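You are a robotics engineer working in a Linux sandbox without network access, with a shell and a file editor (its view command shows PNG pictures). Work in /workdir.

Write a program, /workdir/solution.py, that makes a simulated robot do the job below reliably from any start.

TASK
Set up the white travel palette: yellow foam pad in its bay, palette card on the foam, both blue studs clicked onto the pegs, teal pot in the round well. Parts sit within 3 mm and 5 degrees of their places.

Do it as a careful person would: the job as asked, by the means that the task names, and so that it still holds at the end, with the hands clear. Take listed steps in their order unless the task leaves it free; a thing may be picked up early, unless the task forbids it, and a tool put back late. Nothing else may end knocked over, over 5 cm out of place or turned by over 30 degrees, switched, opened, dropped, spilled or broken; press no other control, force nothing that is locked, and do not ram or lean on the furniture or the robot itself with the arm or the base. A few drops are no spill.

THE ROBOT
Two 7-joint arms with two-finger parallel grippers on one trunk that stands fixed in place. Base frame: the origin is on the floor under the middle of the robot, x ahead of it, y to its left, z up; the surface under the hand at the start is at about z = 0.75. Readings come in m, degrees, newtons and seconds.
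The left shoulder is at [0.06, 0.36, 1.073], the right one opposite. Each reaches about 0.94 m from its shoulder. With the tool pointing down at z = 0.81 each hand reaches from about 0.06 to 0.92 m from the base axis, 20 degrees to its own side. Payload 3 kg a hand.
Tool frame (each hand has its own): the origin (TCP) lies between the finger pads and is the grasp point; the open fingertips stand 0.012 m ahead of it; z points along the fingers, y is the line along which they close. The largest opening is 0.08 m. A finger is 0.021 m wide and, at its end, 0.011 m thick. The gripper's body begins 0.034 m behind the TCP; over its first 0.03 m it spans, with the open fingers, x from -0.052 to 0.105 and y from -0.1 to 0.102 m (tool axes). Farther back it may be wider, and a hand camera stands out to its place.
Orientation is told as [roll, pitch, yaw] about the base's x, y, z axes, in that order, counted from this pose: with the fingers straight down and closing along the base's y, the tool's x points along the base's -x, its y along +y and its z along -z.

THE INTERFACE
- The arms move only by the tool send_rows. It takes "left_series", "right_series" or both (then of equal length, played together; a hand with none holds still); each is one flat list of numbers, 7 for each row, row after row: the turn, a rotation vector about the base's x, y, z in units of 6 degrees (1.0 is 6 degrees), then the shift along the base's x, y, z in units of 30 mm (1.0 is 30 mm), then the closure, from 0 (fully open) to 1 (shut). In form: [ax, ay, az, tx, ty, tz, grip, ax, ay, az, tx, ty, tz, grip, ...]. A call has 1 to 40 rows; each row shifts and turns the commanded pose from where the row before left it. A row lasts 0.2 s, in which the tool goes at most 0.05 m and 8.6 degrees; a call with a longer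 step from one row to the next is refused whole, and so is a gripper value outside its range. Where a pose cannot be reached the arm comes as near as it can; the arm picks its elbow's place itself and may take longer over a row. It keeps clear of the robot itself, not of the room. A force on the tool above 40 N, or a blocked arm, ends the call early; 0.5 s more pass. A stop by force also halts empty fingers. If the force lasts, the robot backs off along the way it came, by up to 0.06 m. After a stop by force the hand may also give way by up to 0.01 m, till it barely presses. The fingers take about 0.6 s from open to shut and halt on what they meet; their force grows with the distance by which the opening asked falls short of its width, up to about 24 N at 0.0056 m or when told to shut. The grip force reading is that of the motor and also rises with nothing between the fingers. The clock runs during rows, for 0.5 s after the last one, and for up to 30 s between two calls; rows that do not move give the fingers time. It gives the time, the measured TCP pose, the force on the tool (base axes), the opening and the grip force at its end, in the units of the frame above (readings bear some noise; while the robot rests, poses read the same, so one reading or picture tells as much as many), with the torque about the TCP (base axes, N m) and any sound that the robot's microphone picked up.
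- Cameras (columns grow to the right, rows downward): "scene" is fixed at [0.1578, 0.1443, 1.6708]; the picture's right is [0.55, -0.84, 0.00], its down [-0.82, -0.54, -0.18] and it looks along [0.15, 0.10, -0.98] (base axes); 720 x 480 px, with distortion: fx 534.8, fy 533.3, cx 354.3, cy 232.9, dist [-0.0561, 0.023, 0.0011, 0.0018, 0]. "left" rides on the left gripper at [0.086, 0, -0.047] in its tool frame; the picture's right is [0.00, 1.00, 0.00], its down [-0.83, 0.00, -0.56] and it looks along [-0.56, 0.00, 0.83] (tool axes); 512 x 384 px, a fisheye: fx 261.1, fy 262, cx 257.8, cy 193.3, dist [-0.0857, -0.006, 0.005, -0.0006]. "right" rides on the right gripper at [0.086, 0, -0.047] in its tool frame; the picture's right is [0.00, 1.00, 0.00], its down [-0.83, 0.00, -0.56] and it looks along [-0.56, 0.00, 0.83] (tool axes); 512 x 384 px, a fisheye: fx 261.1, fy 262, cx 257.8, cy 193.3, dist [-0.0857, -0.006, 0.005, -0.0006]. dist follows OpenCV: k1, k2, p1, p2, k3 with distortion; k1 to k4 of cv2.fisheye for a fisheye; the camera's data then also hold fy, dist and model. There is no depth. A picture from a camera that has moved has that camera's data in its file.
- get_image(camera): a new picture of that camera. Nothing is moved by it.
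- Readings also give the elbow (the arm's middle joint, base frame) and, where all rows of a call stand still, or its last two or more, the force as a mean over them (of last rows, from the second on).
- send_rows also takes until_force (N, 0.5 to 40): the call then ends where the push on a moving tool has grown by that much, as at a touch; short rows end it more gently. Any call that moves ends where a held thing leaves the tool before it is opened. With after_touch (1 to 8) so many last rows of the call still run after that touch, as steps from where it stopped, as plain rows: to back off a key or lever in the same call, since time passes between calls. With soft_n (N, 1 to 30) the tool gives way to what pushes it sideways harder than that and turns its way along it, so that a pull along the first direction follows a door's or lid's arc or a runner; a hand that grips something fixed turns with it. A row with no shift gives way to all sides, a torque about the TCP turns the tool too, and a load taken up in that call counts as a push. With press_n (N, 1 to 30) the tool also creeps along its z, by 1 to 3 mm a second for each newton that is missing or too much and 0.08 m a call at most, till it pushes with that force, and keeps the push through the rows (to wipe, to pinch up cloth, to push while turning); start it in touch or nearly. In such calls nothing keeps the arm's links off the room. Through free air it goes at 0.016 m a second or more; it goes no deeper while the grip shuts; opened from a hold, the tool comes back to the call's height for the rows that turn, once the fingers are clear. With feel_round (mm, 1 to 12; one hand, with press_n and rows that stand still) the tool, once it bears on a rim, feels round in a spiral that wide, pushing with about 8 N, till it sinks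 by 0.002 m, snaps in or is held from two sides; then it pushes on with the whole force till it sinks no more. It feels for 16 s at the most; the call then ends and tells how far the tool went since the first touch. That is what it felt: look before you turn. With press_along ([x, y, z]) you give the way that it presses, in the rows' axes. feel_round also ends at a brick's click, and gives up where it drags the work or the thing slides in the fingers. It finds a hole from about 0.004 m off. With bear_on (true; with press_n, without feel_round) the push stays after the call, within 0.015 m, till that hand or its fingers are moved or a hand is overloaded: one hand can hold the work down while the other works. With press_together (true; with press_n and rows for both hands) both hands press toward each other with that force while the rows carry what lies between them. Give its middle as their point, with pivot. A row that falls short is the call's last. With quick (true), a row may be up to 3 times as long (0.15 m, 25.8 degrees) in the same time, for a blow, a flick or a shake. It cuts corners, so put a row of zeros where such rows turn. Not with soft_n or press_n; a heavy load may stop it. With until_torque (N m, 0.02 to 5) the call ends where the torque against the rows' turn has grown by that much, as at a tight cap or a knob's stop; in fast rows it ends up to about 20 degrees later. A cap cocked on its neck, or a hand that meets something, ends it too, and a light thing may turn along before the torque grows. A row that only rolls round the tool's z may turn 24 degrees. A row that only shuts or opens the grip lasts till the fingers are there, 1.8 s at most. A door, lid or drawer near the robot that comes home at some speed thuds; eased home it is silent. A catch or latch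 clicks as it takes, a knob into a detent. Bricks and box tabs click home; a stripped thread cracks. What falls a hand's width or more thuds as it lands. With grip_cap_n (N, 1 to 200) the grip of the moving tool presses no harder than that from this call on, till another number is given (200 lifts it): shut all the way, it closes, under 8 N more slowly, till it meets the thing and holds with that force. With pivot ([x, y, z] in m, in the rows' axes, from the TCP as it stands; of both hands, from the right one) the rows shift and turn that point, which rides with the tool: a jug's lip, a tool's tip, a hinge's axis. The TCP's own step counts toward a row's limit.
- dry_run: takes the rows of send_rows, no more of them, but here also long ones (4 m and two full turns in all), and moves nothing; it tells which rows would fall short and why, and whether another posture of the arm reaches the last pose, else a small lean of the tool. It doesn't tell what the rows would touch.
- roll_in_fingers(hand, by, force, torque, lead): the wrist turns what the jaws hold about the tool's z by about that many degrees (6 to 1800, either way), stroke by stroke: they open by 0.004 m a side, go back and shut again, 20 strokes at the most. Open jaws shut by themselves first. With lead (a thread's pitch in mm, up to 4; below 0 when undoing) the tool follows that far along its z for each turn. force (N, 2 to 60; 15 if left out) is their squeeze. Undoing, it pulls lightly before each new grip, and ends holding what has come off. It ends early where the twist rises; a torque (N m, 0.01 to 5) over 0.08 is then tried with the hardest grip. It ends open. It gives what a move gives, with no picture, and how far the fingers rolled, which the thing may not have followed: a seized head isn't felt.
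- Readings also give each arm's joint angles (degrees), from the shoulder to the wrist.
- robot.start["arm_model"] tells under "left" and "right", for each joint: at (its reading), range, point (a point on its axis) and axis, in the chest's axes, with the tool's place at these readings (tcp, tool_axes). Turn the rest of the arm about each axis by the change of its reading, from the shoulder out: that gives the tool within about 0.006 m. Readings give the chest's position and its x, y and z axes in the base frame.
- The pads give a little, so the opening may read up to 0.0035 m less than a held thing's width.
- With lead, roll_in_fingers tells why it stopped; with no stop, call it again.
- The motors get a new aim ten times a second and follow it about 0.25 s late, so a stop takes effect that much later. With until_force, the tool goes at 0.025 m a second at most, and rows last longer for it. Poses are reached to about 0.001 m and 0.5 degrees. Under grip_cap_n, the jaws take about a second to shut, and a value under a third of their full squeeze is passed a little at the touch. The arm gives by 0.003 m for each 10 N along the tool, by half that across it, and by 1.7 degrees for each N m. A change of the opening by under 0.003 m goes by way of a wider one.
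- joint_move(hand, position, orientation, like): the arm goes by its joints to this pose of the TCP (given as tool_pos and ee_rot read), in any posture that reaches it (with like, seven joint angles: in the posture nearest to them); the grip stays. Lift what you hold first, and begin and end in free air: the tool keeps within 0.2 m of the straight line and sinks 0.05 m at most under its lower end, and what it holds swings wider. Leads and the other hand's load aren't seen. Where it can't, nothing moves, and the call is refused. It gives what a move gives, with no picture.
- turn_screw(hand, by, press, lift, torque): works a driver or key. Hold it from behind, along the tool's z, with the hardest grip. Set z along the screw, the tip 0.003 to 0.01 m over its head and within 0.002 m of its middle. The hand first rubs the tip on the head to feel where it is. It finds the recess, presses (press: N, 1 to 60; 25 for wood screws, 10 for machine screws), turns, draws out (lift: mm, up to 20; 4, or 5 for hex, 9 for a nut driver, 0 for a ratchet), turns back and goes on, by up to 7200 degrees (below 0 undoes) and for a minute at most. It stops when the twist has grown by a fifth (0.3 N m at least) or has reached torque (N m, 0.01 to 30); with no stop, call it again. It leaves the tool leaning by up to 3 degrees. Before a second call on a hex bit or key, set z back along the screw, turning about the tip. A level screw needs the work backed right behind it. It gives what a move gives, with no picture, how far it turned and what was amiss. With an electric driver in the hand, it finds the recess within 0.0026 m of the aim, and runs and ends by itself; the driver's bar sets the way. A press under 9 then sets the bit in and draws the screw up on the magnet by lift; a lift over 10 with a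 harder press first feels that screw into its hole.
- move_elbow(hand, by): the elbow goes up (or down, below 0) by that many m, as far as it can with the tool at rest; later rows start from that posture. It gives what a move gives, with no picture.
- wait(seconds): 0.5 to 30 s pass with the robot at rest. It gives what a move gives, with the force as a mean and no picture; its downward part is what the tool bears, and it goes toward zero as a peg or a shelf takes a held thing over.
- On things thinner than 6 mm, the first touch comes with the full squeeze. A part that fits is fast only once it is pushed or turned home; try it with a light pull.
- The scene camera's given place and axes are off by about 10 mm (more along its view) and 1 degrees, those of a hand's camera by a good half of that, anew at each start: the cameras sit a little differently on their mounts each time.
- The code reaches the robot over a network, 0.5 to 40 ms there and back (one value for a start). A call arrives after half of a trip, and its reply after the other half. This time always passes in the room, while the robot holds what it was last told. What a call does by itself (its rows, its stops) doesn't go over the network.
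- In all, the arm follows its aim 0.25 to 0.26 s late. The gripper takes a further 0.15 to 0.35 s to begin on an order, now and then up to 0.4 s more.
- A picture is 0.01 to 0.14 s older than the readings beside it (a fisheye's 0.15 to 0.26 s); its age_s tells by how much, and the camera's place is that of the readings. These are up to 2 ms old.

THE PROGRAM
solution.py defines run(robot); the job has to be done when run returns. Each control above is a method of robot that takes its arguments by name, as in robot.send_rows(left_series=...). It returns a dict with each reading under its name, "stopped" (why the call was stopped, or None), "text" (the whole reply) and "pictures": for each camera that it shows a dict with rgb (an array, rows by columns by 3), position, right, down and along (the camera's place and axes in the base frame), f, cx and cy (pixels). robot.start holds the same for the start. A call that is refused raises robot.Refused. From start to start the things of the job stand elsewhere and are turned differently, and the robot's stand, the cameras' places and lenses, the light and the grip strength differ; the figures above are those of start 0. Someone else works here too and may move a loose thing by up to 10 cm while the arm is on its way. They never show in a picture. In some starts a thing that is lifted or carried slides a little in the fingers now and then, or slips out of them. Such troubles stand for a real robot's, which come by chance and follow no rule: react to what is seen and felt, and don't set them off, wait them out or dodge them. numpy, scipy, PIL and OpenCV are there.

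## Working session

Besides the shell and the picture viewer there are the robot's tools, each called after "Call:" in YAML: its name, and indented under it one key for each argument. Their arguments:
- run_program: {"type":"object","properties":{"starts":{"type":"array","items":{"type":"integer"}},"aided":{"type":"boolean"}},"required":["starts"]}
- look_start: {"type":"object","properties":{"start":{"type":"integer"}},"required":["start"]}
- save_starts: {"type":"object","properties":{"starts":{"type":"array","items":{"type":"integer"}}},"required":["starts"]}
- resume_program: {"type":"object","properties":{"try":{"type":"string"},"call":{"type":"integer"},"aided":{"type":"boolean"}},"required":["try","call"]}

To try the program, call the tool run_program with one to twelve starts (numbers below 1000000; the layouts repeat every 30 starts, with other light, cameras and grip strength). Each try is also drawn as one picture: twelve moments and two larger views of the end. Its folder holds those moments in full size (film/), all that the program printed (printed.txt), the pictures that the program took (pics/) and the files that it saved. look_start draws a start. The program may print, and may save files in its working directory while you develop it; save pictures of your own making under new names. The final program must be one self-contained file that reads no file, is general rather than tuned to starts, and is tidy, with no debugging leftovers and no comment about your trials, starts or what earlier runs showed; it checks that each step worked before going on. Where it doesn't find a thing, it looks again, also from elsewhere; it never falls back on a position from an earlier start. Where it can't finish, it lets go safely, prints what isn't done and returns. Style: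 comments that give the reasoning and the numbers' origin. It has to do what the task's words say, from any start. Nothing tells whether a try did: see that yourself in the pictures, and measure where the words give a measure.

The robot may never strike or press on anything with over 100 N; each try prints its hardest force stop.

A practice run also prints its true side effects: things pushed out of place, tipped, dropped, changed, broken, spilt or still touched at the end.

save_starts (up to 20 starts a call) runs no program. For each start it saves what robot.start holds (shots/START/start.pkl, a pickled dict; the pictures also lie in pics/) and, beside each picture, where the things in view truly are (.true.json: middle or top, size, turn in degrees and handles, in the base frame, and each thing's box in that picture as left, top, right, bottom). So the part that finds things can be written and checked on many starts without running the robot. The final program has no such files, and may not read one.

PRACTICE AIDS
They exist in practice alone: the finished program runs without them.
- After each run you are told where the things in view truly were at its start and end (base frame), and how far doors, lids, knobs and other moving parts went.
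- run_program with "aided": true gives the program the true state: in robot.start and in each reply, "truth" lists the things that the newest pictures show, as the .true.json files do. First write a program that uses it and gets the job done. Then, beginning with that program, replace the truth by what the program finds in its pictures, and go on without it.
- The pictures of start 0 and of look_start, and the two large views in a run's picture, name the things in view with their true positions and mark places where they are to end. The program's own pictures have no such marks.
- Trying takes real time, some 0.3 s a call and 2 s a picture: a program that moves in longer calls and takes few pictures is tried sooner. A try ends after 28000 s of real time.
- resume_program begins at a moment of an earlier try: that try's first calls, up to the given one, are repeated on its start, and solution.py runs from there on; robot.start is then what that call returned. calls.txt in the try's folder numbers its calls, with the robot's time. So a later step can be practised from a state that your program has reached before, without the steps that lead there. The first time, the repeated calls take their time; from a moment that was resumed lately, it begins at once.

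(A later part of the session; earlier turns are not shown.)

Call:
run_program:
  starts: [600,601,602,603,604,605,608,609,610,611,618,619]
  aided: true

```text
start 600: the program ran to its end; ended at 655 s after 310 calls; force stops 3, the hardest at 40 N; side effects: none; picture: runs/044_start600/film.png
truly, at the start (base frame, m): travel palette middle [0.34, 0.152, 0.761], turned 95.0 degrees; yellow foam pad middle [0.295, 0.429, 0.761], turned -175.0 degrees; palette card middle [0.428, 0.476, 0.75], turned 0.0 degrees; teal water pot middle [0.47, 0.171, 0.766], turned -63.0 degrees; blue press stud middle [0.444, 0.341, 0.757], turned 100.0 degrees; blue press stud middle [0.425, 0.083, 0.757], turned 59.0 degrees; model barrel middle [0.506, 0.001, 0.77], turned -92.0 degrees; model altar middle [0.547, 0.102, 0.766], turned -120.0 degrees; model tower middle [0.637, 0.114, 0.788], turned -92.0 degrees; model wall middle [0.604, 0.022, 0.77], turned -68.0 degrees; work mat middle [0.574, 0.021, 0.751], turned -92.0 degrees; model crate middle [0.526, -0.073, 0.767], turned -80.0 degrees; pad rest middle [0.35, 0.37, 0.757], turned -89.0 degrees; model pillar middle [0.636, -0.067, 0.779], turned -67.0 degrees; palette lid middle [0.6, 0.365, 0.756], turned -89.0 degrees; bottle cap middle [0.545, -0.265, 0.808], turned -82.0 degrees
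truly, at the end (base frame, m): travel palette middle [0.28, 0.198, 0.761], turned 96.0 degrees; yellow foam pad middle [0.283, 0.175, 0.761], turned 96.0 degrees; palette card middle [0.283, 0.175, 0.764], turned -84.0 degrees; teal water pot middle [0.273, 0.276, 0.771], turned -53.0 degrees; blue press stud middle [0.289, 0.112, 0.772], turned 61.0 degrees; blue press stud middle [0.276, 0.239, 0.772], turned 57.0 degrees; pad rest middle [0.35, 0.37, 0.757], turned -89.0 degrees; bottle cap middle [0.545, -0.265, 0.808], turned -82.0 degrees; model altar middle [0.547, 0.102, 0.766], turned -120.0 degrees; light flesh paint bottle middle [0.545, -0.265, 0.784], turned -82.0 degrees; model barrel middle [0.506, 0.001, 0.77], turned -92.0 degrees; work mat middle [0.574, 0.021, 0.751], turned -92.0 degrees; model tower middle [0.637, 0.114, 0.788], turned -92.0 degrees; model crate middle [0.526, -0.073, 0.767], turned -80.0 degrees; model wall middle [0.604, 0.022, 0.77], turned -68.0 degrees; palette lid middle [0.6, 0.365, 0.756], turned -89.0 degrees
truly, parts that move: top desk drawer unit drawer slides from 0 (shut) to 315 (open) mm: 0 at the start, 0 to 0 on the way, 0 at the end; second desk drawer unit drawer slides from 0 (shut) to 315 (open) mm: 0 at the start, 0 to 0 on the way, 0 at the end
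pictures 85 robot s 655.0 real s 843

start 601: the program ran to its end; ended at 540 s after 249 calls; force stops 0; side effects: none; picture: runs/044_start601/film.png
truly, at the start (base frame, m): travel palette middle [0.691, 0.206, 0.761], turned 76.0 degrees; yellow foam pad middle [0.816, 0.412, 0.761], turned -19.0 degrees; palette card middle [0.889, 0.341, 0.761], turned 101.0 degrees; teal water pot middle [0.81, 0.231, 0.765], turned -5.0 degrees; blue press stud middle [0.663, 0.04, 0.757], turned 144.0 degrees; blue press stud middle [0.621, 0.36, 0.757], turned 145.0 degrees; pad rest middle [0.7, 0.442, 0.757], turned -90.0 degrees; round battlement middle [0.49, 0.678, 0.749], turned 0.0 degrees
truly, at the end (base frame, m): travel palette middle [0.69, 0.206, 0.761], turned 76.0 degrees; yellow foam pad middle [0.684, 0.184, 0.761], turned -103.0 degrees; palette card middle [0.685, 0.184, 0.764], turned 76.0 degrees; teal water pot middle [0.709, 0.283, 0.771], turned -11.0 degrees; blue press stud middle [0.7, 0.247, 0.772], turned 160.0 degrees; blue press stud middle [0.67, 0.122, 0.772], turned 132.0 degrees; pad rest middle [0.7, 0.442, 0.757], turned -90.0 degrees; model altar middle [0.915, 0.14, 0.766], turned -118.0 degrees; model barrel middle [0.878, 0.038, 0.77], turned -90.0 degrees; work mat middle [0.945, 0.06, 0.751], turned -90.0 degrees; model tower middle [1.005, 0.155, 0.788], turned -90.0 degrees; model crate middle [0.9, -0.035, 0.767], turned -78.0 degrees; model wall middle [0.975, 0.062, 0.77], turned -66.0 degrees
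truly, parts that move: top desk drawer unit drawer slides from 0 (shut) to 315 (open) mm: 0 at the start, 0 to 0 on the way, 0 at the end; second desk drawer unit drawer slides from 0 (shut) to 315 (open) mm: 0 at the start, 0 to 0 on the way, 0 at the end
pictures 69 robot s 540.4 real s 688

start 602: the program ran to its end; ended at 447 s after 224 calls; force stops 0; side effects: none; picture: runs/044_start602/film.png
truly, at the start (base frame, m): travel palette middle [0.598, 0.113, 0.761], turned -108.0 degrees; yellow foam pad middle [0.686, 0.392, 0.767], turned -45.0 degrees; palette card middle [0.74, 0.293, 0.75], turned 88.0 degrees; teal water pot middle [0.652, -0.04, 0.765], turned -63.0 degrees; blue press stud middle [0.637, 0.425, 0.757], turned 3.0 degrees; blue press stud middle [0.706, 0.015, 0.757], turned -67.0 degrees; round battlement middle [0.44, 0.578, 0.749], turned 0.0 degrees; pad rest middle [0.65, 0.342, 0.757], turned -90.0 degrees; blue capped turret middle [0.364, 0.64, 0.761], turned 0.0 degrees; short castle wall middle [0.442, 0.678, 0.761], turned 94.0 degrees; gate pier middle [0.368, 0.71, 0.767], turned 7.0 degrees; model barrel middle [0.828, -0.062, 0.77], turned -90.0 degrees; model altar middle [0.865, 0.04, 0.766], turned -118.0 degrees; castle base middle [0.19, 0.645, 0.752], turned 0.0 degrees; model crate middle [0.85, -0.135, 0.767], turned -78.0 degrees
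truly, at the end (base frame, m): travel palette middle [0.597, 0.111, 0.761], turned -108.0 degrees; yellow foam pad middle [0.605, 0.132, 0.761], turned -108.0 degrees; palette card middle [0.604, 0.132, 0.764], turned 73.0 degrees; teal water pot middle [0.573, 0.036, 0.771], turned -59.0 degrees; blue press stud middle [0.624, 0.193, 0.772], turned -22.0 degrees; blue press stud middle [0.585, 0.071, 0.772], turned -69.0 degrees; pad rest middle [0.65, 0.342, 0.757], turned -90.0 degrees; model altar middle [0.865, 0.04, 0.766], turned -118.0 degrees; model barrel middle [0.828, -0.062, 0.77], turned -90.0 degrees; work mat middle [0.895, -0.04, 0.751], turned -90.0 degrees; model crate middle [0.85, -0.135, 0.767], turned -78.0 degrees; model tower middle [0.955, 0.055, 0.788], turned -90.0 degrees; model wall middle [0.925, -0.038, 0.77], turned -66.0 degrees; palette lid middle [0.9, 0.315, 0.756], turned -89.0 degrees
truly, parts that move: top desk drawer unit drawer slides from 0 (shut) to 315 (open) mm: 0 at the start, 0 to 0 on the way, 0 at the end; second desk drawer unit drawer slides from 0 (shut) to 315 (open) mm: 0 at the start, 0 to 0 on the way, 0 at the end
pictures 57 robot s 447.2 real s 566

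start 603: the program ran to its end; ended at 546 s after 262 calls; force stops 0; side effects: none; picture: runs/044_start603/film.png
truly, at the start (base frame, m): travel palette middle [0.65, 0.108, 0.761], turned -85.0 degrees; yellow foam pad middle [0.872, 0.176, 0.764], turned -79.0 degrees; palette card middle [0.846, 0.202, 0.758], turned -151.0 degrees; teal water pot middle [0.786, 0.031, 0.765], turned 33.0 degrees; blue press stud middle [0.807, 0.304, 0.757], turned 50.0 degrees; blue press stud middle [0.743, 0.187, 0.757], turned 2.0 degrees; round battlement middle [0.49, 0.578, 0.749], turned 0.0 degrees; pad rest middle [0.7, 0.342, 0.757], turned -90.0 degrees; blue capped turret middle [0.414, 0.64, 0.761], turned 0.0 degrees; short castle wall middle [0.492, 0.678, 0.761], turned 94.0 degrees; gate pier middle [0.418, 0.71, 0.767], turned 7.0 degrees; castle base middle [0.24, 0.645, 0.752], turned 0.0 degrees
truly, at the end (base frame, m): travel palette middle [0.65, 0.108, 0.761], turned -85.0 degrees; yellow foam pad middle [0.647, 0.131, 0.761], turned -85.0 degrees; palette card middle [0.648, 0.13, 0.764], turned 95.0 degrees; teal water pot middle [0.656, 0.029, 0.771], turned 16.0 degrees; blue press stud middle [0.653, 0.066, 0.772], turned 32.0 degrees; blue press stud middle [0.642, 0.193, 0.772], turned 6.0 degrees; pad rest middle [0.7, 0.342, 0.757], turned -90.0 degrees; model altar middle [0.915, 0.04, 0.766], turned -118.0 degrees; model barrel middle [0.878, -0.062, 0.77], turned -90.0 degrees; work mat middle [0.945, -0.04, 0.751], turned -90.0 degrees; model tower middle [1.005, 0.055, 0.788], turned -90.0 degrees; model wall middle [0.975, -0.038, 0.77], turned -66.0 degrees
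truly, parts that move: top desk drawer unit drawer slides from 0 (shut) to 315 (open) mm: 0 at the start, 0 to 0 on the way, 0 at the end; second desk drawer unit drawer slides from 0 (shut) to 315 (open) mm: 0 at the start, 0 to 0 on the way, 0 at the end
pictures 73 robot s 546.2 real s 708

start 604: the program ran to its end; ended at 457 s after 219 calls; force stops 0; side effects: none; picture: runs/044_start604/film.png
truly, at the start (base frame, m): travel palette middle [0.363, 0.104, 0.761], turned -82.0 degrees; yellow foam pad middle [0.441, 0.434, 0.761], turned 42.0 degrees; palette card middle [0.484, 0.215, 0.75], turned 81.0 degrees; teal water pot middle [0.472, 0.102, 0.765], turned 9.0 degrees; blue press stud middle [0.373, 0.258, 0.757], turned -54.0 degrees; blue press stud middle [0.387, -0.054, 0.757], turned 170.0 degrees; pad rest middle [0.406, 0.348, 0.757], turned -94.0 degrees; model barrel middle [0.578, -0.062, 0.77], turned -90.0 degrees; model altar middle [0.615, 0.04, 0.766], turned -118.0 degrees; model tower middle [0.705, 0.055, 0.788], turned -90.0 degrees; model wall middle [0.675, -0.038, 0.77], turned -66.0 degrees; work mat middle [0.645, -0.04, 0.751], turned -90.0 degrees; model crate middle [0.6, -0.135, 0.767], turned -78.0 degrees; model pillar middle [0.71, -0.125, 0.779], turned -65.0 degrees; palette lid middle [0.65, 0.315, 0.756], turned -89.0 degrees; round battlement middle [0.19, 0.578, 0.749], turned 0.0 degrees
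truly, at the end (base frame, m): travel palette middle [0.363, 0.103, 0.761], turned -82.0 degrees; yellow foam pad middle [0.36, 0.125, 0.761], turned -82.0 degrees; palette card middle [0.36, 0.125, 0.764], turned 98.0 degrees; teal water pot middle [0.374, 0.025, 0.771], turned 2.0 degrees; blue press stud middle [0.351, 0.188, 0.772], turned -60.0 degrees; blue press stud middle [0.369, 0.062, 0.772], turned 171.0 degrees; pad rest middle [0.406, 0.348, 0.757], turned -94.0 degrees; bottle cap middle [0.595, -0.315, 0.808], turned -82.0 degrees; model altar middle [0.615, 0.04, 0.766], turned -118.0 degrees; model barrel middle [0.578, -0.062, 0.77], turned -90.0 degrees; light flesh paint bottle middle [0.595, -0.315, 0.784], turned -82.0 degrees; work mat middle [0.645, -0.04, 0.751], turned -90.0 degrees; model tower middle [0.705, 0.055, 0.788], turned -90.0 degrees; model crate middle [0.6, -0.135, 0.767], turned -78.0 degrees; model wall middle [0.675, -0.038, 0.77], turned -66.0 degrees; palette lid middle [0.65, 0.315, 0.756], turned -89.0 degrees
truly, parts that move: top desk drawer unit drawer slides from 0 (shut) to 315 (open) mm: 0 at the start, 0 to 0 on the way, 0 at the end; second desk drawer unit drawer slides from 0 (shut) to 315 (open) mm: 0 at the start, 0 to 0 on the way, 0 at the end
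pictures 57 robot s 457.0 real s 563

start 605: the program ran to its end; ended at 597 s after 285 calls; force stops 0; side effects: none; picture: runs/044_start605/film.png
truly, at the start (base frame, m): travel palette middle [0.62, 0.176, 0.761], turned -90.0 degrees; yellow foam pad middle [0.597, 0.431, 0.753], turned -174.0 degrees; palette card middle [0.787, 0.368, 0.757], turned -112.0 degrees; teal water pot middle [0.679, -0.068, 0.765], turned -32.0 degrees; blue press stud middle [0.727, 0.249, 0.757], turned 44.0 degrees; blue press stud middle [0.77, 0.15, 0.757], turned 169.0 degrees; pad rest middle [0.65, 0.342, 0.757], turned -90.0 degrees; model barrel middle [0.828, -0.062, 0.77], turned -90.0 degrees; round battlement middle [0.44, 0.578, 0.749], turned 0.0 degrees; model altar middle [0.865, 0.04, 0.766], turned -118.0 degrees; model crate middle [0.85, -0.135, 0.767], turned -78.0 degrees; work mat middle [0.895, -0.04, 0.751], turned -90.0 degrees; model wall middle [0.925, -0.038, 0.77], turned -66.0 degrees; short castle wall middle [0.442, 0.678, 0.761], turned 94.0 degrees; model tower middle [0.955, 0.055, 0.788], turned -90.0 degrees; blue capped turret middle [0.364, 0.64, 0.761], turned 0.0 degrees
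truly, at the end (base frame, m): travel palette middle [0.619, 0.176, 0.761], turned -90.0 degrees; yellow foam pad middle [0.619, 0.197, 0.761], turned 90.0 degrees; palette card middle [0.619, 0.198, 0.764], turned -90.0 degrees; teal water pot middle [0.619, 0.097, 0.771], turned -25.0 degrees; blue press stud middle [0.619, 0.262, 0.772], turned 37.0 degrees; blue press stud middle [0.619, 0.134, 0.772], turned 169.0 degrees; pad rest middle [0.65, 0.342, 0.757], turned -90.0 degrees; model altar middle [0.865, 0.04, 0.766], turned -118.0 degrees; model barrel middle [0.828, -0.062, 0.77], turned -90.0 degrees; model tower middle [0.955, 0.055, 0.788], turned -90.0 degrees; palette lid middle [0.946, 0.297, 0.756], turned -83.0 degrees; work mat middle [0.895, -0.04, 0.751], turned -90.0 degrees; model wall middle [0.925, -0.038, 0.77], turned -66.0 degrees
truly, parts that move: second desk drawer unit drawer slides from 0 (shut) to 315 (open) mm: 0 at the start, 0 to 0 on the way, 0 at the end
pictures 86 robot s 597.4 real s 762

start 608: the program ran to its end; ended at 1246 s after 529 calls; force stops 0; side effects: none; picture: runs/044_start608/film.png
truly, at the start (base frame, m): travel palette middle [0.624, 0.167, 0.761], turned -88.0 degrees; yellow foam pad middle [0.811, 0.372, 0.761], turned -85.0 degrees; palette card middle [0.736, 0.142, 0.75], turned -119.0 degrees; teal water pot middle [0.578, -0.03, 0.765], turned -168.0 degrees; blue press stud middle [0.54, 0.241, 0.757], turned -32.0 degrees; blue press stud middle [0.745, 0.263, 0.757], turned 160.0 degrees; round battlement middle [0.44, 0.578, 0.749], turned 0.0 degrees; model barrel middle [0.828, -0.062, 0.77], turned -90.0 degrees; pad rest middle [0.65, 0.342, 0.757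], turned -90.0 degrees; blue capped turret middle [0.364, 0.64, 0.761], turned 0.0 degrees; model crate middle [0.85, -0.135, 0.767], turned -78.0 degrees; model altar middle [0.865, 0.04, 0.766], turned -118.0 degrees; short castle wall middle [0.442, 0.678, 0.761], turned 94.0 degrees; work mat middle [0.895, -0.04, 0.751], turned -90.0 degrees; bottle cap middle [0.845, -0.315, 0.808], turned -82.0 degrees; gate pier middle [0.368, 0.71, 0.767], turned 7.0 degrees
truly, at the end (base frame, m): travel palette middle [0.623, 0.167, 0.761], turned -88.0 degrees; yellow foam pad middle [0.622, 0.189, 0.761], turned -88.0 degrees; palette card middle [0.622, 0.189, 0.764], turned 92.0 degrees; teal water pot middle [0.625, 0.089, 0.771], turned -158.0 degrees; blue press stud middle [0.62, 0.253, 0.772], turned -30.0 degrees; blue press stud middle [0.624, 0.125, 0.772], turned 154.0 degrees; pad rest middle [0.65, 0.342, 0.757], turned -90.0 degrees; model altar middle [0.865, 0.04, 0.766], turned -118.0 degrees; model barrel middle [0.828, -0.062, 0.77], turned -90.0 degrees; model tower middle [0.955, 0.055, 0.788], turned -90.0 degrees; work mat middle [0.895, -0.04, 0.751], turned -90.0 degrees; palette lid middle [0.94, 0.315, 0.756], turned -83.0 degrees; model wall middle [0.925, -0.038, 0.77], turned -66.0 degrees
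truly, parts that move: top desk drawer unit drawer slides from 0 (shut) to 315 (open) mm: 0 at the start, 0 to 0 on the way, 0 at the end; second desk drawer unit drawer slides from 0 (shut) to 315 (open) mm: 0 at the start, 0 to 0 on the way, 0 at the end; third desk drawer unit drawer slides from 0 (shut) to 315 (open) mm: 0 at the start, 0 to 0 on the way, 0 at the end
pictures 170 robot s 1246.2 real s 1570

start 609: the program ran to its end; ended at 561 s after 292 calls; force stops 0; side effects: none; picture: runs/044_start609/film.png
truly, at the start (base frame, m): travel palette middle [0.602, 0.209, 0.761], turned -82.0 degrees; yellow foam pad middle [0.703, 0.486, 0.767], turned 112.0 degrees; palette card middle [0.761, 0.422, 0.763], turned -168.0 degrees; teal water pot middle [0.73, 0.182, 0.765], turned 46.0 degrees; blue press stud middle [0.738, 0.311, 0.757], turned -12.0 degrees; blue press stud middle [0.657, 0.348, 0.757], turned 22.0 degrees; pad rest middle [0.655, 0.451, 0.757], turned -95.0 degrees; round battlement middle [0.44, 0.678, 0.749], turned 0.0 degrees; blue capped turret middle [0.364, 0.74, 0.761], turned 0.0 degrees; model barrel middle [0.828, 0.038, 0.77], turned -90.0 degrees; short castle wall middle [0.442, 0.778, 0.761], turned 94.0 degrees
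truly, at the end (base frame, m): travel palette middle [0.567, 0.17, 0.761], turned -80.0 degrees; yellow foam pad middle [0.564, 0.192, 0.761], turned 100.0 degrees; palette card middle [0.563, 0.191, 0.764], turned 99.0 degrees; teal water pot middle [0.58, 0.093, 0.771], turned 40.0 degrees; blue press stud middle [0.574, 0.128, 0.772], turned -25.0 degrees; blue press stud middle [0.553, 0.255, 0.772], turned 16.0 degrees; pad rest middle [0.655, 0.451, 0.757], turned -95.0 degrees; model barrel middle [0.828, 0.038, 0.77], turned -90.0 degrees; model altar middle [0.865, 0.14, 0.766], turned -118.0 degrees; model crate middle [0.85, -0.035, 0.767], turned -78.0 degrees; work mat middle [0.895, 0.06, 0.751], turned -90.0 degrees
truly, parts that move: top desk drawer unit drawer slides from 0 (shut) to 315 (open) mm: 0 at the start, 0 to 0 on the way, 0 at the end; second desk drawer unit drawer slides from 0 (shut) to 315 (open) mm: 0 at the start, 0 to 0 on the way, 0 at the end; third desk drawer unit drawer slides from 0 (shut) to 315 (open) mm: 0 at the start, 0 to 0 on the way, 0 at the end
pictures 78 robot s 561.3 real s 727

start 610: the program ran to its end; ended at 448 s after 240 calls; force stops 0; side effects: none; picture: runs/044_start610/film.png
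truly, at the start (base frame, m): travel palette middle [0.595, 0.191, 0.761], turned -91.0 degrees; yellow foam pad middle [0.826, 0.327, 0.765], turned -164.0 degrees; palette card middle [0.808, 0.219, 0.759], turned 173.0 degrees; teal water pot middle [0.684, 0.133, 0.765], turned 122.0 degrees; blue press stud middle [0.743, 0.119, 0.757], turned -159.0 degrees; blue press stud middle [0.58, 0.462, 0.757], turned -74.0 degrees; pad rest middle [0.65, 0.392, 0.757], turned -90.0 degrees; round battlement middle [0.44, 0.628, 0.749], turned 0.0 degrees
truly, at the end (base frame, m): travel palette middle [0.594, 0.192, 0.761], turned -91.0 degrees; yellow foam pad middle [0.595, 0.214, 0.761], turned 90.0 degrees; palette card middle [0.595, 0.214, 0.764], turned 89.0 degrees; teal water pot middle [0.594, 0.113, 0.771], turned 114.0 degrees; blue press stud middle [0.594, 0.15, 0.772], turned -152.0 degrees; blue press stud middle [0.596, 0.278, 0.772], turned -83.0 degrees; pad rest middle [0.65, 0.392, 0.757], turned -90.0 degrees; model altar middle [0.865, 0.09, 0.766], turned -118.0 degrees; model barrel middle [0.828, -0.012, 0.77], turned -90.0 degrees; work mat middle [0.895, 0.01, 0.751], turned -90.0 degrees; model tower middle [0.955, 0.105, 0.788], turned -90.0 degrees; model crate middle [0.85, -0.085, 0.767], turned -78.0 degrees; model wall middle [0.925, 0.012, 0.77], turned -66.0 degrees
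truly, parts that move: top desk drawer unit drawer slides from 0 (shut) to 315 (open) mm: 0 at the start, 0 to 0 on the way, 0 at the end; second desk drawer unit drawer slides from 0 (shut) to 315 (open) mm: 0 at the start, 0 to 0 on the way, 0 at the end
pictures 57 robot s 447.5 real s 552

start 611: the program ran to its end; ended at 502 s after 255 calls; force stops 0; side effects: none; picture: runs/044_start611/film.png
truly, at the start (base frame, m): travel palette middle [0.585, 0.099, 0.761], turned -87.0 degrees; yellow foam pad middle [0.702, 0.303, 0.767], turned -71.0 degrees; palette card middle [0.816, 0.165, 0.762], turned -13.0 degrees; teal water pot middle [0.685, 0.101, 0.765], turned -176.0 degrees; blue press stud middle [0.702, 0.198, 0.757], turned -144.0 degrees; blue press stud middle [0.769, 0.355, 0.757], turned -96.0 degrees; pad rest middle [0.643, 0.326, 0.757], turned -115.0 degrees; bottle cap middle [0.845, -0.315, 0.808], turned -82.0 degrees; model barrel middle [0.828, -0.062, 0.77], turned -90.0 degrees; model crate middle [0.85, -0.135, 0.767], turned -78.0 degrees; light flesh paint bottle middle [0.845, -0.315, 0.784], turned -82.0 degrees; round battlement middle [0.44, 0.578, 0.749], turned 0.0 degrees; work mat middle [0.895, -0.04, 0.751], turned -90.0 degrees; model altar middle [0.865, 0.04, 0.766], turned -118.0 degrees; model wall middle [0.925, -0.038, 0.77], turned -66.0 degrees; short castle wall middle [0.442, 0.678, 0.761], turned 94.0 degrees
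truly, at the end (base frame, m): travel palette middle [0.585, 0.099, 0.761], turned -87.0 degrees; yellow foam pad middle [0.584, 0.121, 0.761], turned -87.0 degrees; palette card middle [0.584, 0.122, 0.764], turned -87.0 degrees; teal water pot middle [0.59, 0.021, 0.771], turned -176.0 degrees; blue press stud middle [0.581, 0.185, 0.772], turned -140.0 degrees; blue press stud middle [0.587, 0.057, 0.772], turned -123.0 degrees; pad rest middle [0.643, 0.326, 0.757], turned -115.0 degrees; model altar middle [0.865, 0.04, 0.766], turned -118.0 degrees; model barrel middle [0.828, -0.062, 0.77], turned -90.0 degrees; work mat middle [0.895, -0.04, 0.751], turned -90.0 degrees; model crate middle [0.85, -0.135, 0.767], turned -78.0 degrees; model tower middle [0.955, 0.055, 0.788], turned -90.0 degrees; model wall middle [0.925, -0.038, 0.77], turned -66.0 degrees
truly, parts that move: second desk drawer unit drawer slides from 0 (shut) to 315 (open) mm: 0 at the start, 0 to 0 on the way, 0 at the end; third desk drawer unit drawer slides from 0 (shut) to 315 (open) mm: 0 at the start, 0 to 0 on the way, 0 at the end
pictures 69 robot s 501.9 real s 650

start 618: the program ran to its end; ended at 837 s after 390 calls; force stops 0; side effects: none; picture: runs/044_start618/film.png
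truly, at the start (base frame, m): travel palette middle [0.662, 0.054, 0.761], turned 75.0 degrees; yellow foam pad middle [0.804, 0.359, 0.766], turned 57.0 degrees; palette card middle [0.66, 0.365, 0.764], turned -177.0 degrees; teal water pot middle [0.781, 0.01, 0.765], turned -120.0 degrees; blue press stud middle [0.67, 0.205, 0.757], turned 175.0 degrees; blue press stud middle [0.768, 0.158, 0.757], turned -170.0 degrees; model barrel middle [0.878, -0.062, 0.77], turned -90.0 degrees; model crate middle [0.9, -0.135, 0.767], turned -78.0 degrees; round battlement middle [0.49, 0.578, 0.749], turned 0.0 degrees; bottle cap middle [0.895, -0.315, 0.808], turned -82.0 degrees; blue capped turret middle [0.414, 0.64, 0.761], turned 0.0 degrees; light flesh paint bottle middle [0.895, -0.315, 0.784], turned -82.0 degrees; pad rest middle [0.698, 0.311, 0.757], turned -118.0 degrees; model altar middle [0.915, 0.04, 0.766], turned -118.0 degrees; work mat middle [0.945, -0.04, 0.751], turned -90.0 degrees; castle base middle [0.24, 0.645, 0.752], turned 0.0 degrees
truly, at the end (base frame, m): travel palette middle [0.677, -0.038, 0.761], turned 82.0 degrees; yellow foam pad middle [0.674, -0.059, 0.761], turned 82.0 degrees; palette card middle [0.673, -0.06, 0.764], turned 82.0 degrees; teal water pot middle [0.688, 0.04, 0.771], turned -158.0 degrees; blue press stud middle [0.665, -0.123, 0.772], turned 153.0 degrees; blue press stud middle [0.683, 0.004, 0.772], turned -178.0 degrees; model barrel middle [0.878, -0.062, 0.77], turned -90.0 degrees; model crate middle [0.9, -0.135, 0.767], turned -78.0 degrees; model altar middle [0.915, 0.04, 0.766], turned -118.0 degrees; work mat middle [0.945, -0.04, 0.751], turned -90.0 degrees; pad rest middle [0.698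, 0.312, 0.757], turned -118.0 degrees; bottle cap middle [0.895, -0.315, 0.808], turned -82.0 degrees; model pillar middle [1.01, -0.125, 0.779], turned -65.0 degrees; light flesh paint bottle middle [0.895, -0.315, 0.784], turned -82.0 degrees
truly, parts that move: top desk drawer unit drawer slides from 0 (shut) to 315 (open) mm: 0 at the start, 0 to 0 on the way, 0 at the end; second desk drawer unit drawer slides from 0 (shut) to 315 (open) mm: 0 at the start, 0 to 0 on the way, 0 at the end; third desk drawer unit drawer slides from 0 (shut) to 315 (open) mm: 0 at the start, 0 to 0 on the way, 0 at the end
pictures 124 robot s 837.4 real s 1057

start 619: the program ran to its end; ended at 590 s after 272 calls; force stops 0; side effects: none; picture: runs/044_start619/film.png
truly, at the start (base frame, m): travel palette middle [0.448, 0.149, 0.761], turned -87.0 degrees; yellow foam pad middle [0.684, 0.174, 0.763], turned -161.0 degrees; palette card middle [0.581, 0.427, 0.75], turned -54.0 degrees; teal water pot middle [0.584, 0.027, 0.765], turned 147.0 degrees; blue press stud middle [0.577, -0.029, 0.757], turned -119.0 degrees; blue press stud middle [0.532, 0.11, 0.757], turned 122.0 degrees; pad rest middle [0.5, 0.342, 0.757], turned -90.0 degrees; model barrel middle [0.678, -0.062, 0.77], turned -90.0 degrees; model crate middle [0.7, -0.135, 0.767], turned -78.0 degrees; model altar middle [0.715, 0.04, 0.766], turned -118.0 degrees; round battlement middle [0.29, 0.578, 0.749], turned 0.0 degrees; work mat middle [0.745, -0.04, 0.751], turned -90.0 degrees; bottle cap middle [0.695, -0.315, 0.808], turned -82.0 degrees; model wall middle [0.775, -0.038, 0.77], turned -66.0 degrees; light flesh paint bottle middle [0.695, -0.315, 0.784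], turned -82.0 degrees; model pillar middle [0.81, -0.125, 0.779], turned -65.0 degrees
truly, at the end (base frame, m): travel palette middle [0.448, 0.15, 0.761], turned -87.0 degrees; yellow foam pad middle [0.446, 0.171, 0.761], turned 93.0 degrees; palette card middle [0.447, 0.171, 0.764], turned -87.0 degrees; teal water pot middle [0.452, 0.071, 0.771], turned 151.0 degrees; blue press stud middle [0.45, 0.108, 0.772], turned -123.0 degrees; blue press stud middle [0.443, 0.236, 0.772], turned 119.0 degrees; pad rest middle [0.5, 0.342, 0.757], turned -90.0 degrees; model altar middle [0.715, 0.04, 0.766], turned -118.0 degrees; model barrel middle [0.678, -0.062, 0.77], turned -90.0 degrees; bottle cap middle [0.695, -0.315, 0.808], turned -82.0 degrees; model tower middle [0.805, 0.055, 0.788], turned -90.0 degrees; work mat middle [0.745, -0.04, 0.751], turned -90.0 degrees; light flesh paint bottle middle [0.695, -0.315, 0.784], turned -82.0 degrees; palette lid middle [0.782, 0.287, 0.756], turned -79.0 degrees
pictures 83 robot s 589.6 real s 751
```

```bash
cd /workdir && ls && ls dev && wc -l src/*.py && cat dev/ev.sh
```

```text
__pycache__
dev
pics
runs
shots
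solution.py
src
start0
a1.py
a2.py
a3.py
a4.py
a5.py
a6.py
a7.py
a8.py
a9.py
across.py
build.sh
c1.py
cal4.npy
cardgrips.py
chk.py
d1.py
d2.py
d3.py
d4.py
d5.py
d6.py
drops.txt
e1.py
e2.py
e3.py
e4.py
e5.py
e6.py
e7.py
ed.py
edit1.py
edit2.py
edit3.py
edit4.py
edit5.py
edit6.py
ev.sh
f1.py
geo0.py
h1.py
h10.py
h11.py
h12.py
h13.py
h14.py
h15.py
h2.py
h3.py
h4.py
h5.py
h6.py
h7.py
h8.py
h9.py
judge.py
lg.sh
lib0.py
lib1.py
log.py
m0.png
m1.png
m2.png
m3.png
m4.png
mont.py
off.py
p1.py
p2.py
p3.py
p4.py
p5.py
p6.py
p7.py
p8.py
p9.py
pics.py
q1.py
q2.py
q3.py
r1.py
r2.py
r3.py
r4.py
r5.py
r6.py
r7.py
r8.py
rolled.py
s1.py
s2.py
s3.py
s4.py
s5.py
sheet.py
slides.py
smoke.py
solution_041.py
src_016
src_019
src_026
src_027
src_029
src_030
src_031
src_033
src_037
src_041
src_044
strip.py
survey.py
t1.py
t2.py
t3.py
t4.py
t5.py
t6.py
u1.py
u2.py
u3.py
u4.py
u5.py
v.png
x1.py
x10.py
x11.py
x2.py
x3.py
x4.py
x5.py
x6.py
x9.py
y1.py
y2.py
y3.py
  262 src/10_base.py
  498 src/20_sight.py
  432 src/30_bench.py
  186 src/40_grip.py
  359 src/50_job.py
 1737 total
#!/bin/bash
# notable events only
for r in "$@"; do echo "== $r"; grep -E 'advance [a-z]|(hover|push_in|seat|palette_stays) -> False|!!|set_down$|LANDED|choose_(drag|push|spread) ->|LEANT|SHORT|ELBOW|right_up [a-z]|passed its limit|thud|pop|find_palette$|blocked|Traceback|settle False|left the tool' /workdir/runs/$r/log.txt | sed -E 's/ +/ /g; s/\[ /[/g; s/advance (foam|card|pot).*/\1/; s/advance stud on the (.....).*/\1/; s/ -> False/-/; s/!! Lost in /!/; s/\* stopped.*left the tool.*/SLIP/; s/^\[([0-9]+)\.[0-9]\] (foam|card|pot|outer|inner)$/\1:\2/; s/^\[[0-9.]+\] //; s/choose_([a-z]+) ->.*/\1/; s/\* stopped.*passed its limit.*/40N/; s/\. / /g; s/\.\]/]/; s/ \[0\.7[0-9]*, 0\.[0-9]*\]//' | cut -c1-60 | tr '\n' ' ' | sed -E 's/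 +/ /g' | cut -c1-${W:-900}; echo; done
```

```bash
cd /workdir && W=1500 dev/ev.sh 044_start608 044_start600 044_start618; ls runs | tail -15
```

```text
== 044_start608
find_palette 77:foam ready_to_seat- 129:foam SLIP !carry 200:foam 291:card SLIP !pick 370:card SLIP !carry 466:card palette_stays- hover- !advance 563:card SLIP !carry 650:card push !advance 752:card drag !advance 855:card drag !advance 960:card palette_stays- 1038:outer 1111:inner 1183:pot 

== 044_start600
find_palette find_palette ELBOW 71.1 40N 145:foam ready_to_seat- 219:foam 303:card ELBOW 98.2 383:outer 461:inner ELBOW -94.6 40N 40N 544:pot ELBOW 110.8 SHORT w 14 (row 14: the arm would meet the robot's body; sho SHORT w 1 (row 1: the arm would meet the robot's body; short settle False [286.9 275.1 796.7] [14.6 -1 1.3] [-0.65 -0.14 push_in- SHORT w 2 (row 2: the arm would meet the robot's body; short SHORT w 1 (row 1: the arm would meet the robot's body; short settle False [283.2 275.2 796 ] [10.9 -0.9 0.6] [-1.08 -0.41 push_in- SHORT w 2 (row 2: the arm would meet the robot's body; short SHORT w 1 (row 1: the arm would meet the robot's body; short settle False [282 274.8 796.1] [10.2 -2.6 0.7] [-1.08 -0.41 push_in- SHORT w 2 (row 2: the arm would meet the robot's body; short SHORT w 1 (row 1: the arm would meet the robot's body; short settle False [283.4 274.4 796.4] [10.6 -0.4 1 ] [-1.08 -0.41 push_in- SHORT w 2 (row 2: the arm would meet the robot's body; short SHORT w 1 (row 1: the arm would meet the robot's body; short settle False [280.9 273.9 796.1] [7.3 -2.7 0.7] [-1.08 -0.41 push_in- SHORT w 2 (row 2: the arm would meet the robot's body; short settle False [277 274.6 795.4] [6.1 -1 -0 ] [-1.07 -0.72 -0. push_in- SHORT w 2 (row 2: joint 4 at its end (1 is at the shoulder); settle False [273.2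 277.1 793.4] [1.9 -1.6 -2 ] [-1.11 -0.63 push_in- ELBOW 70.1 SHORT w 3 (row 3: joint 5, 6, 7 at its end (1 is at the shou 

== 044_start618
find_palette find_palette 127:foam SLIP !carry 206:foam SLIP !carry 312:foam 401:card !advance 546:card 629:outer 705:inner 781:pot 

043_start496
043_start526
043_start556
044_start600
044_start601
044_start602
044_start603
044_start604
044_start605
044_start608
044_start609
044_start610
044_start611
044_start618
044_start619
```

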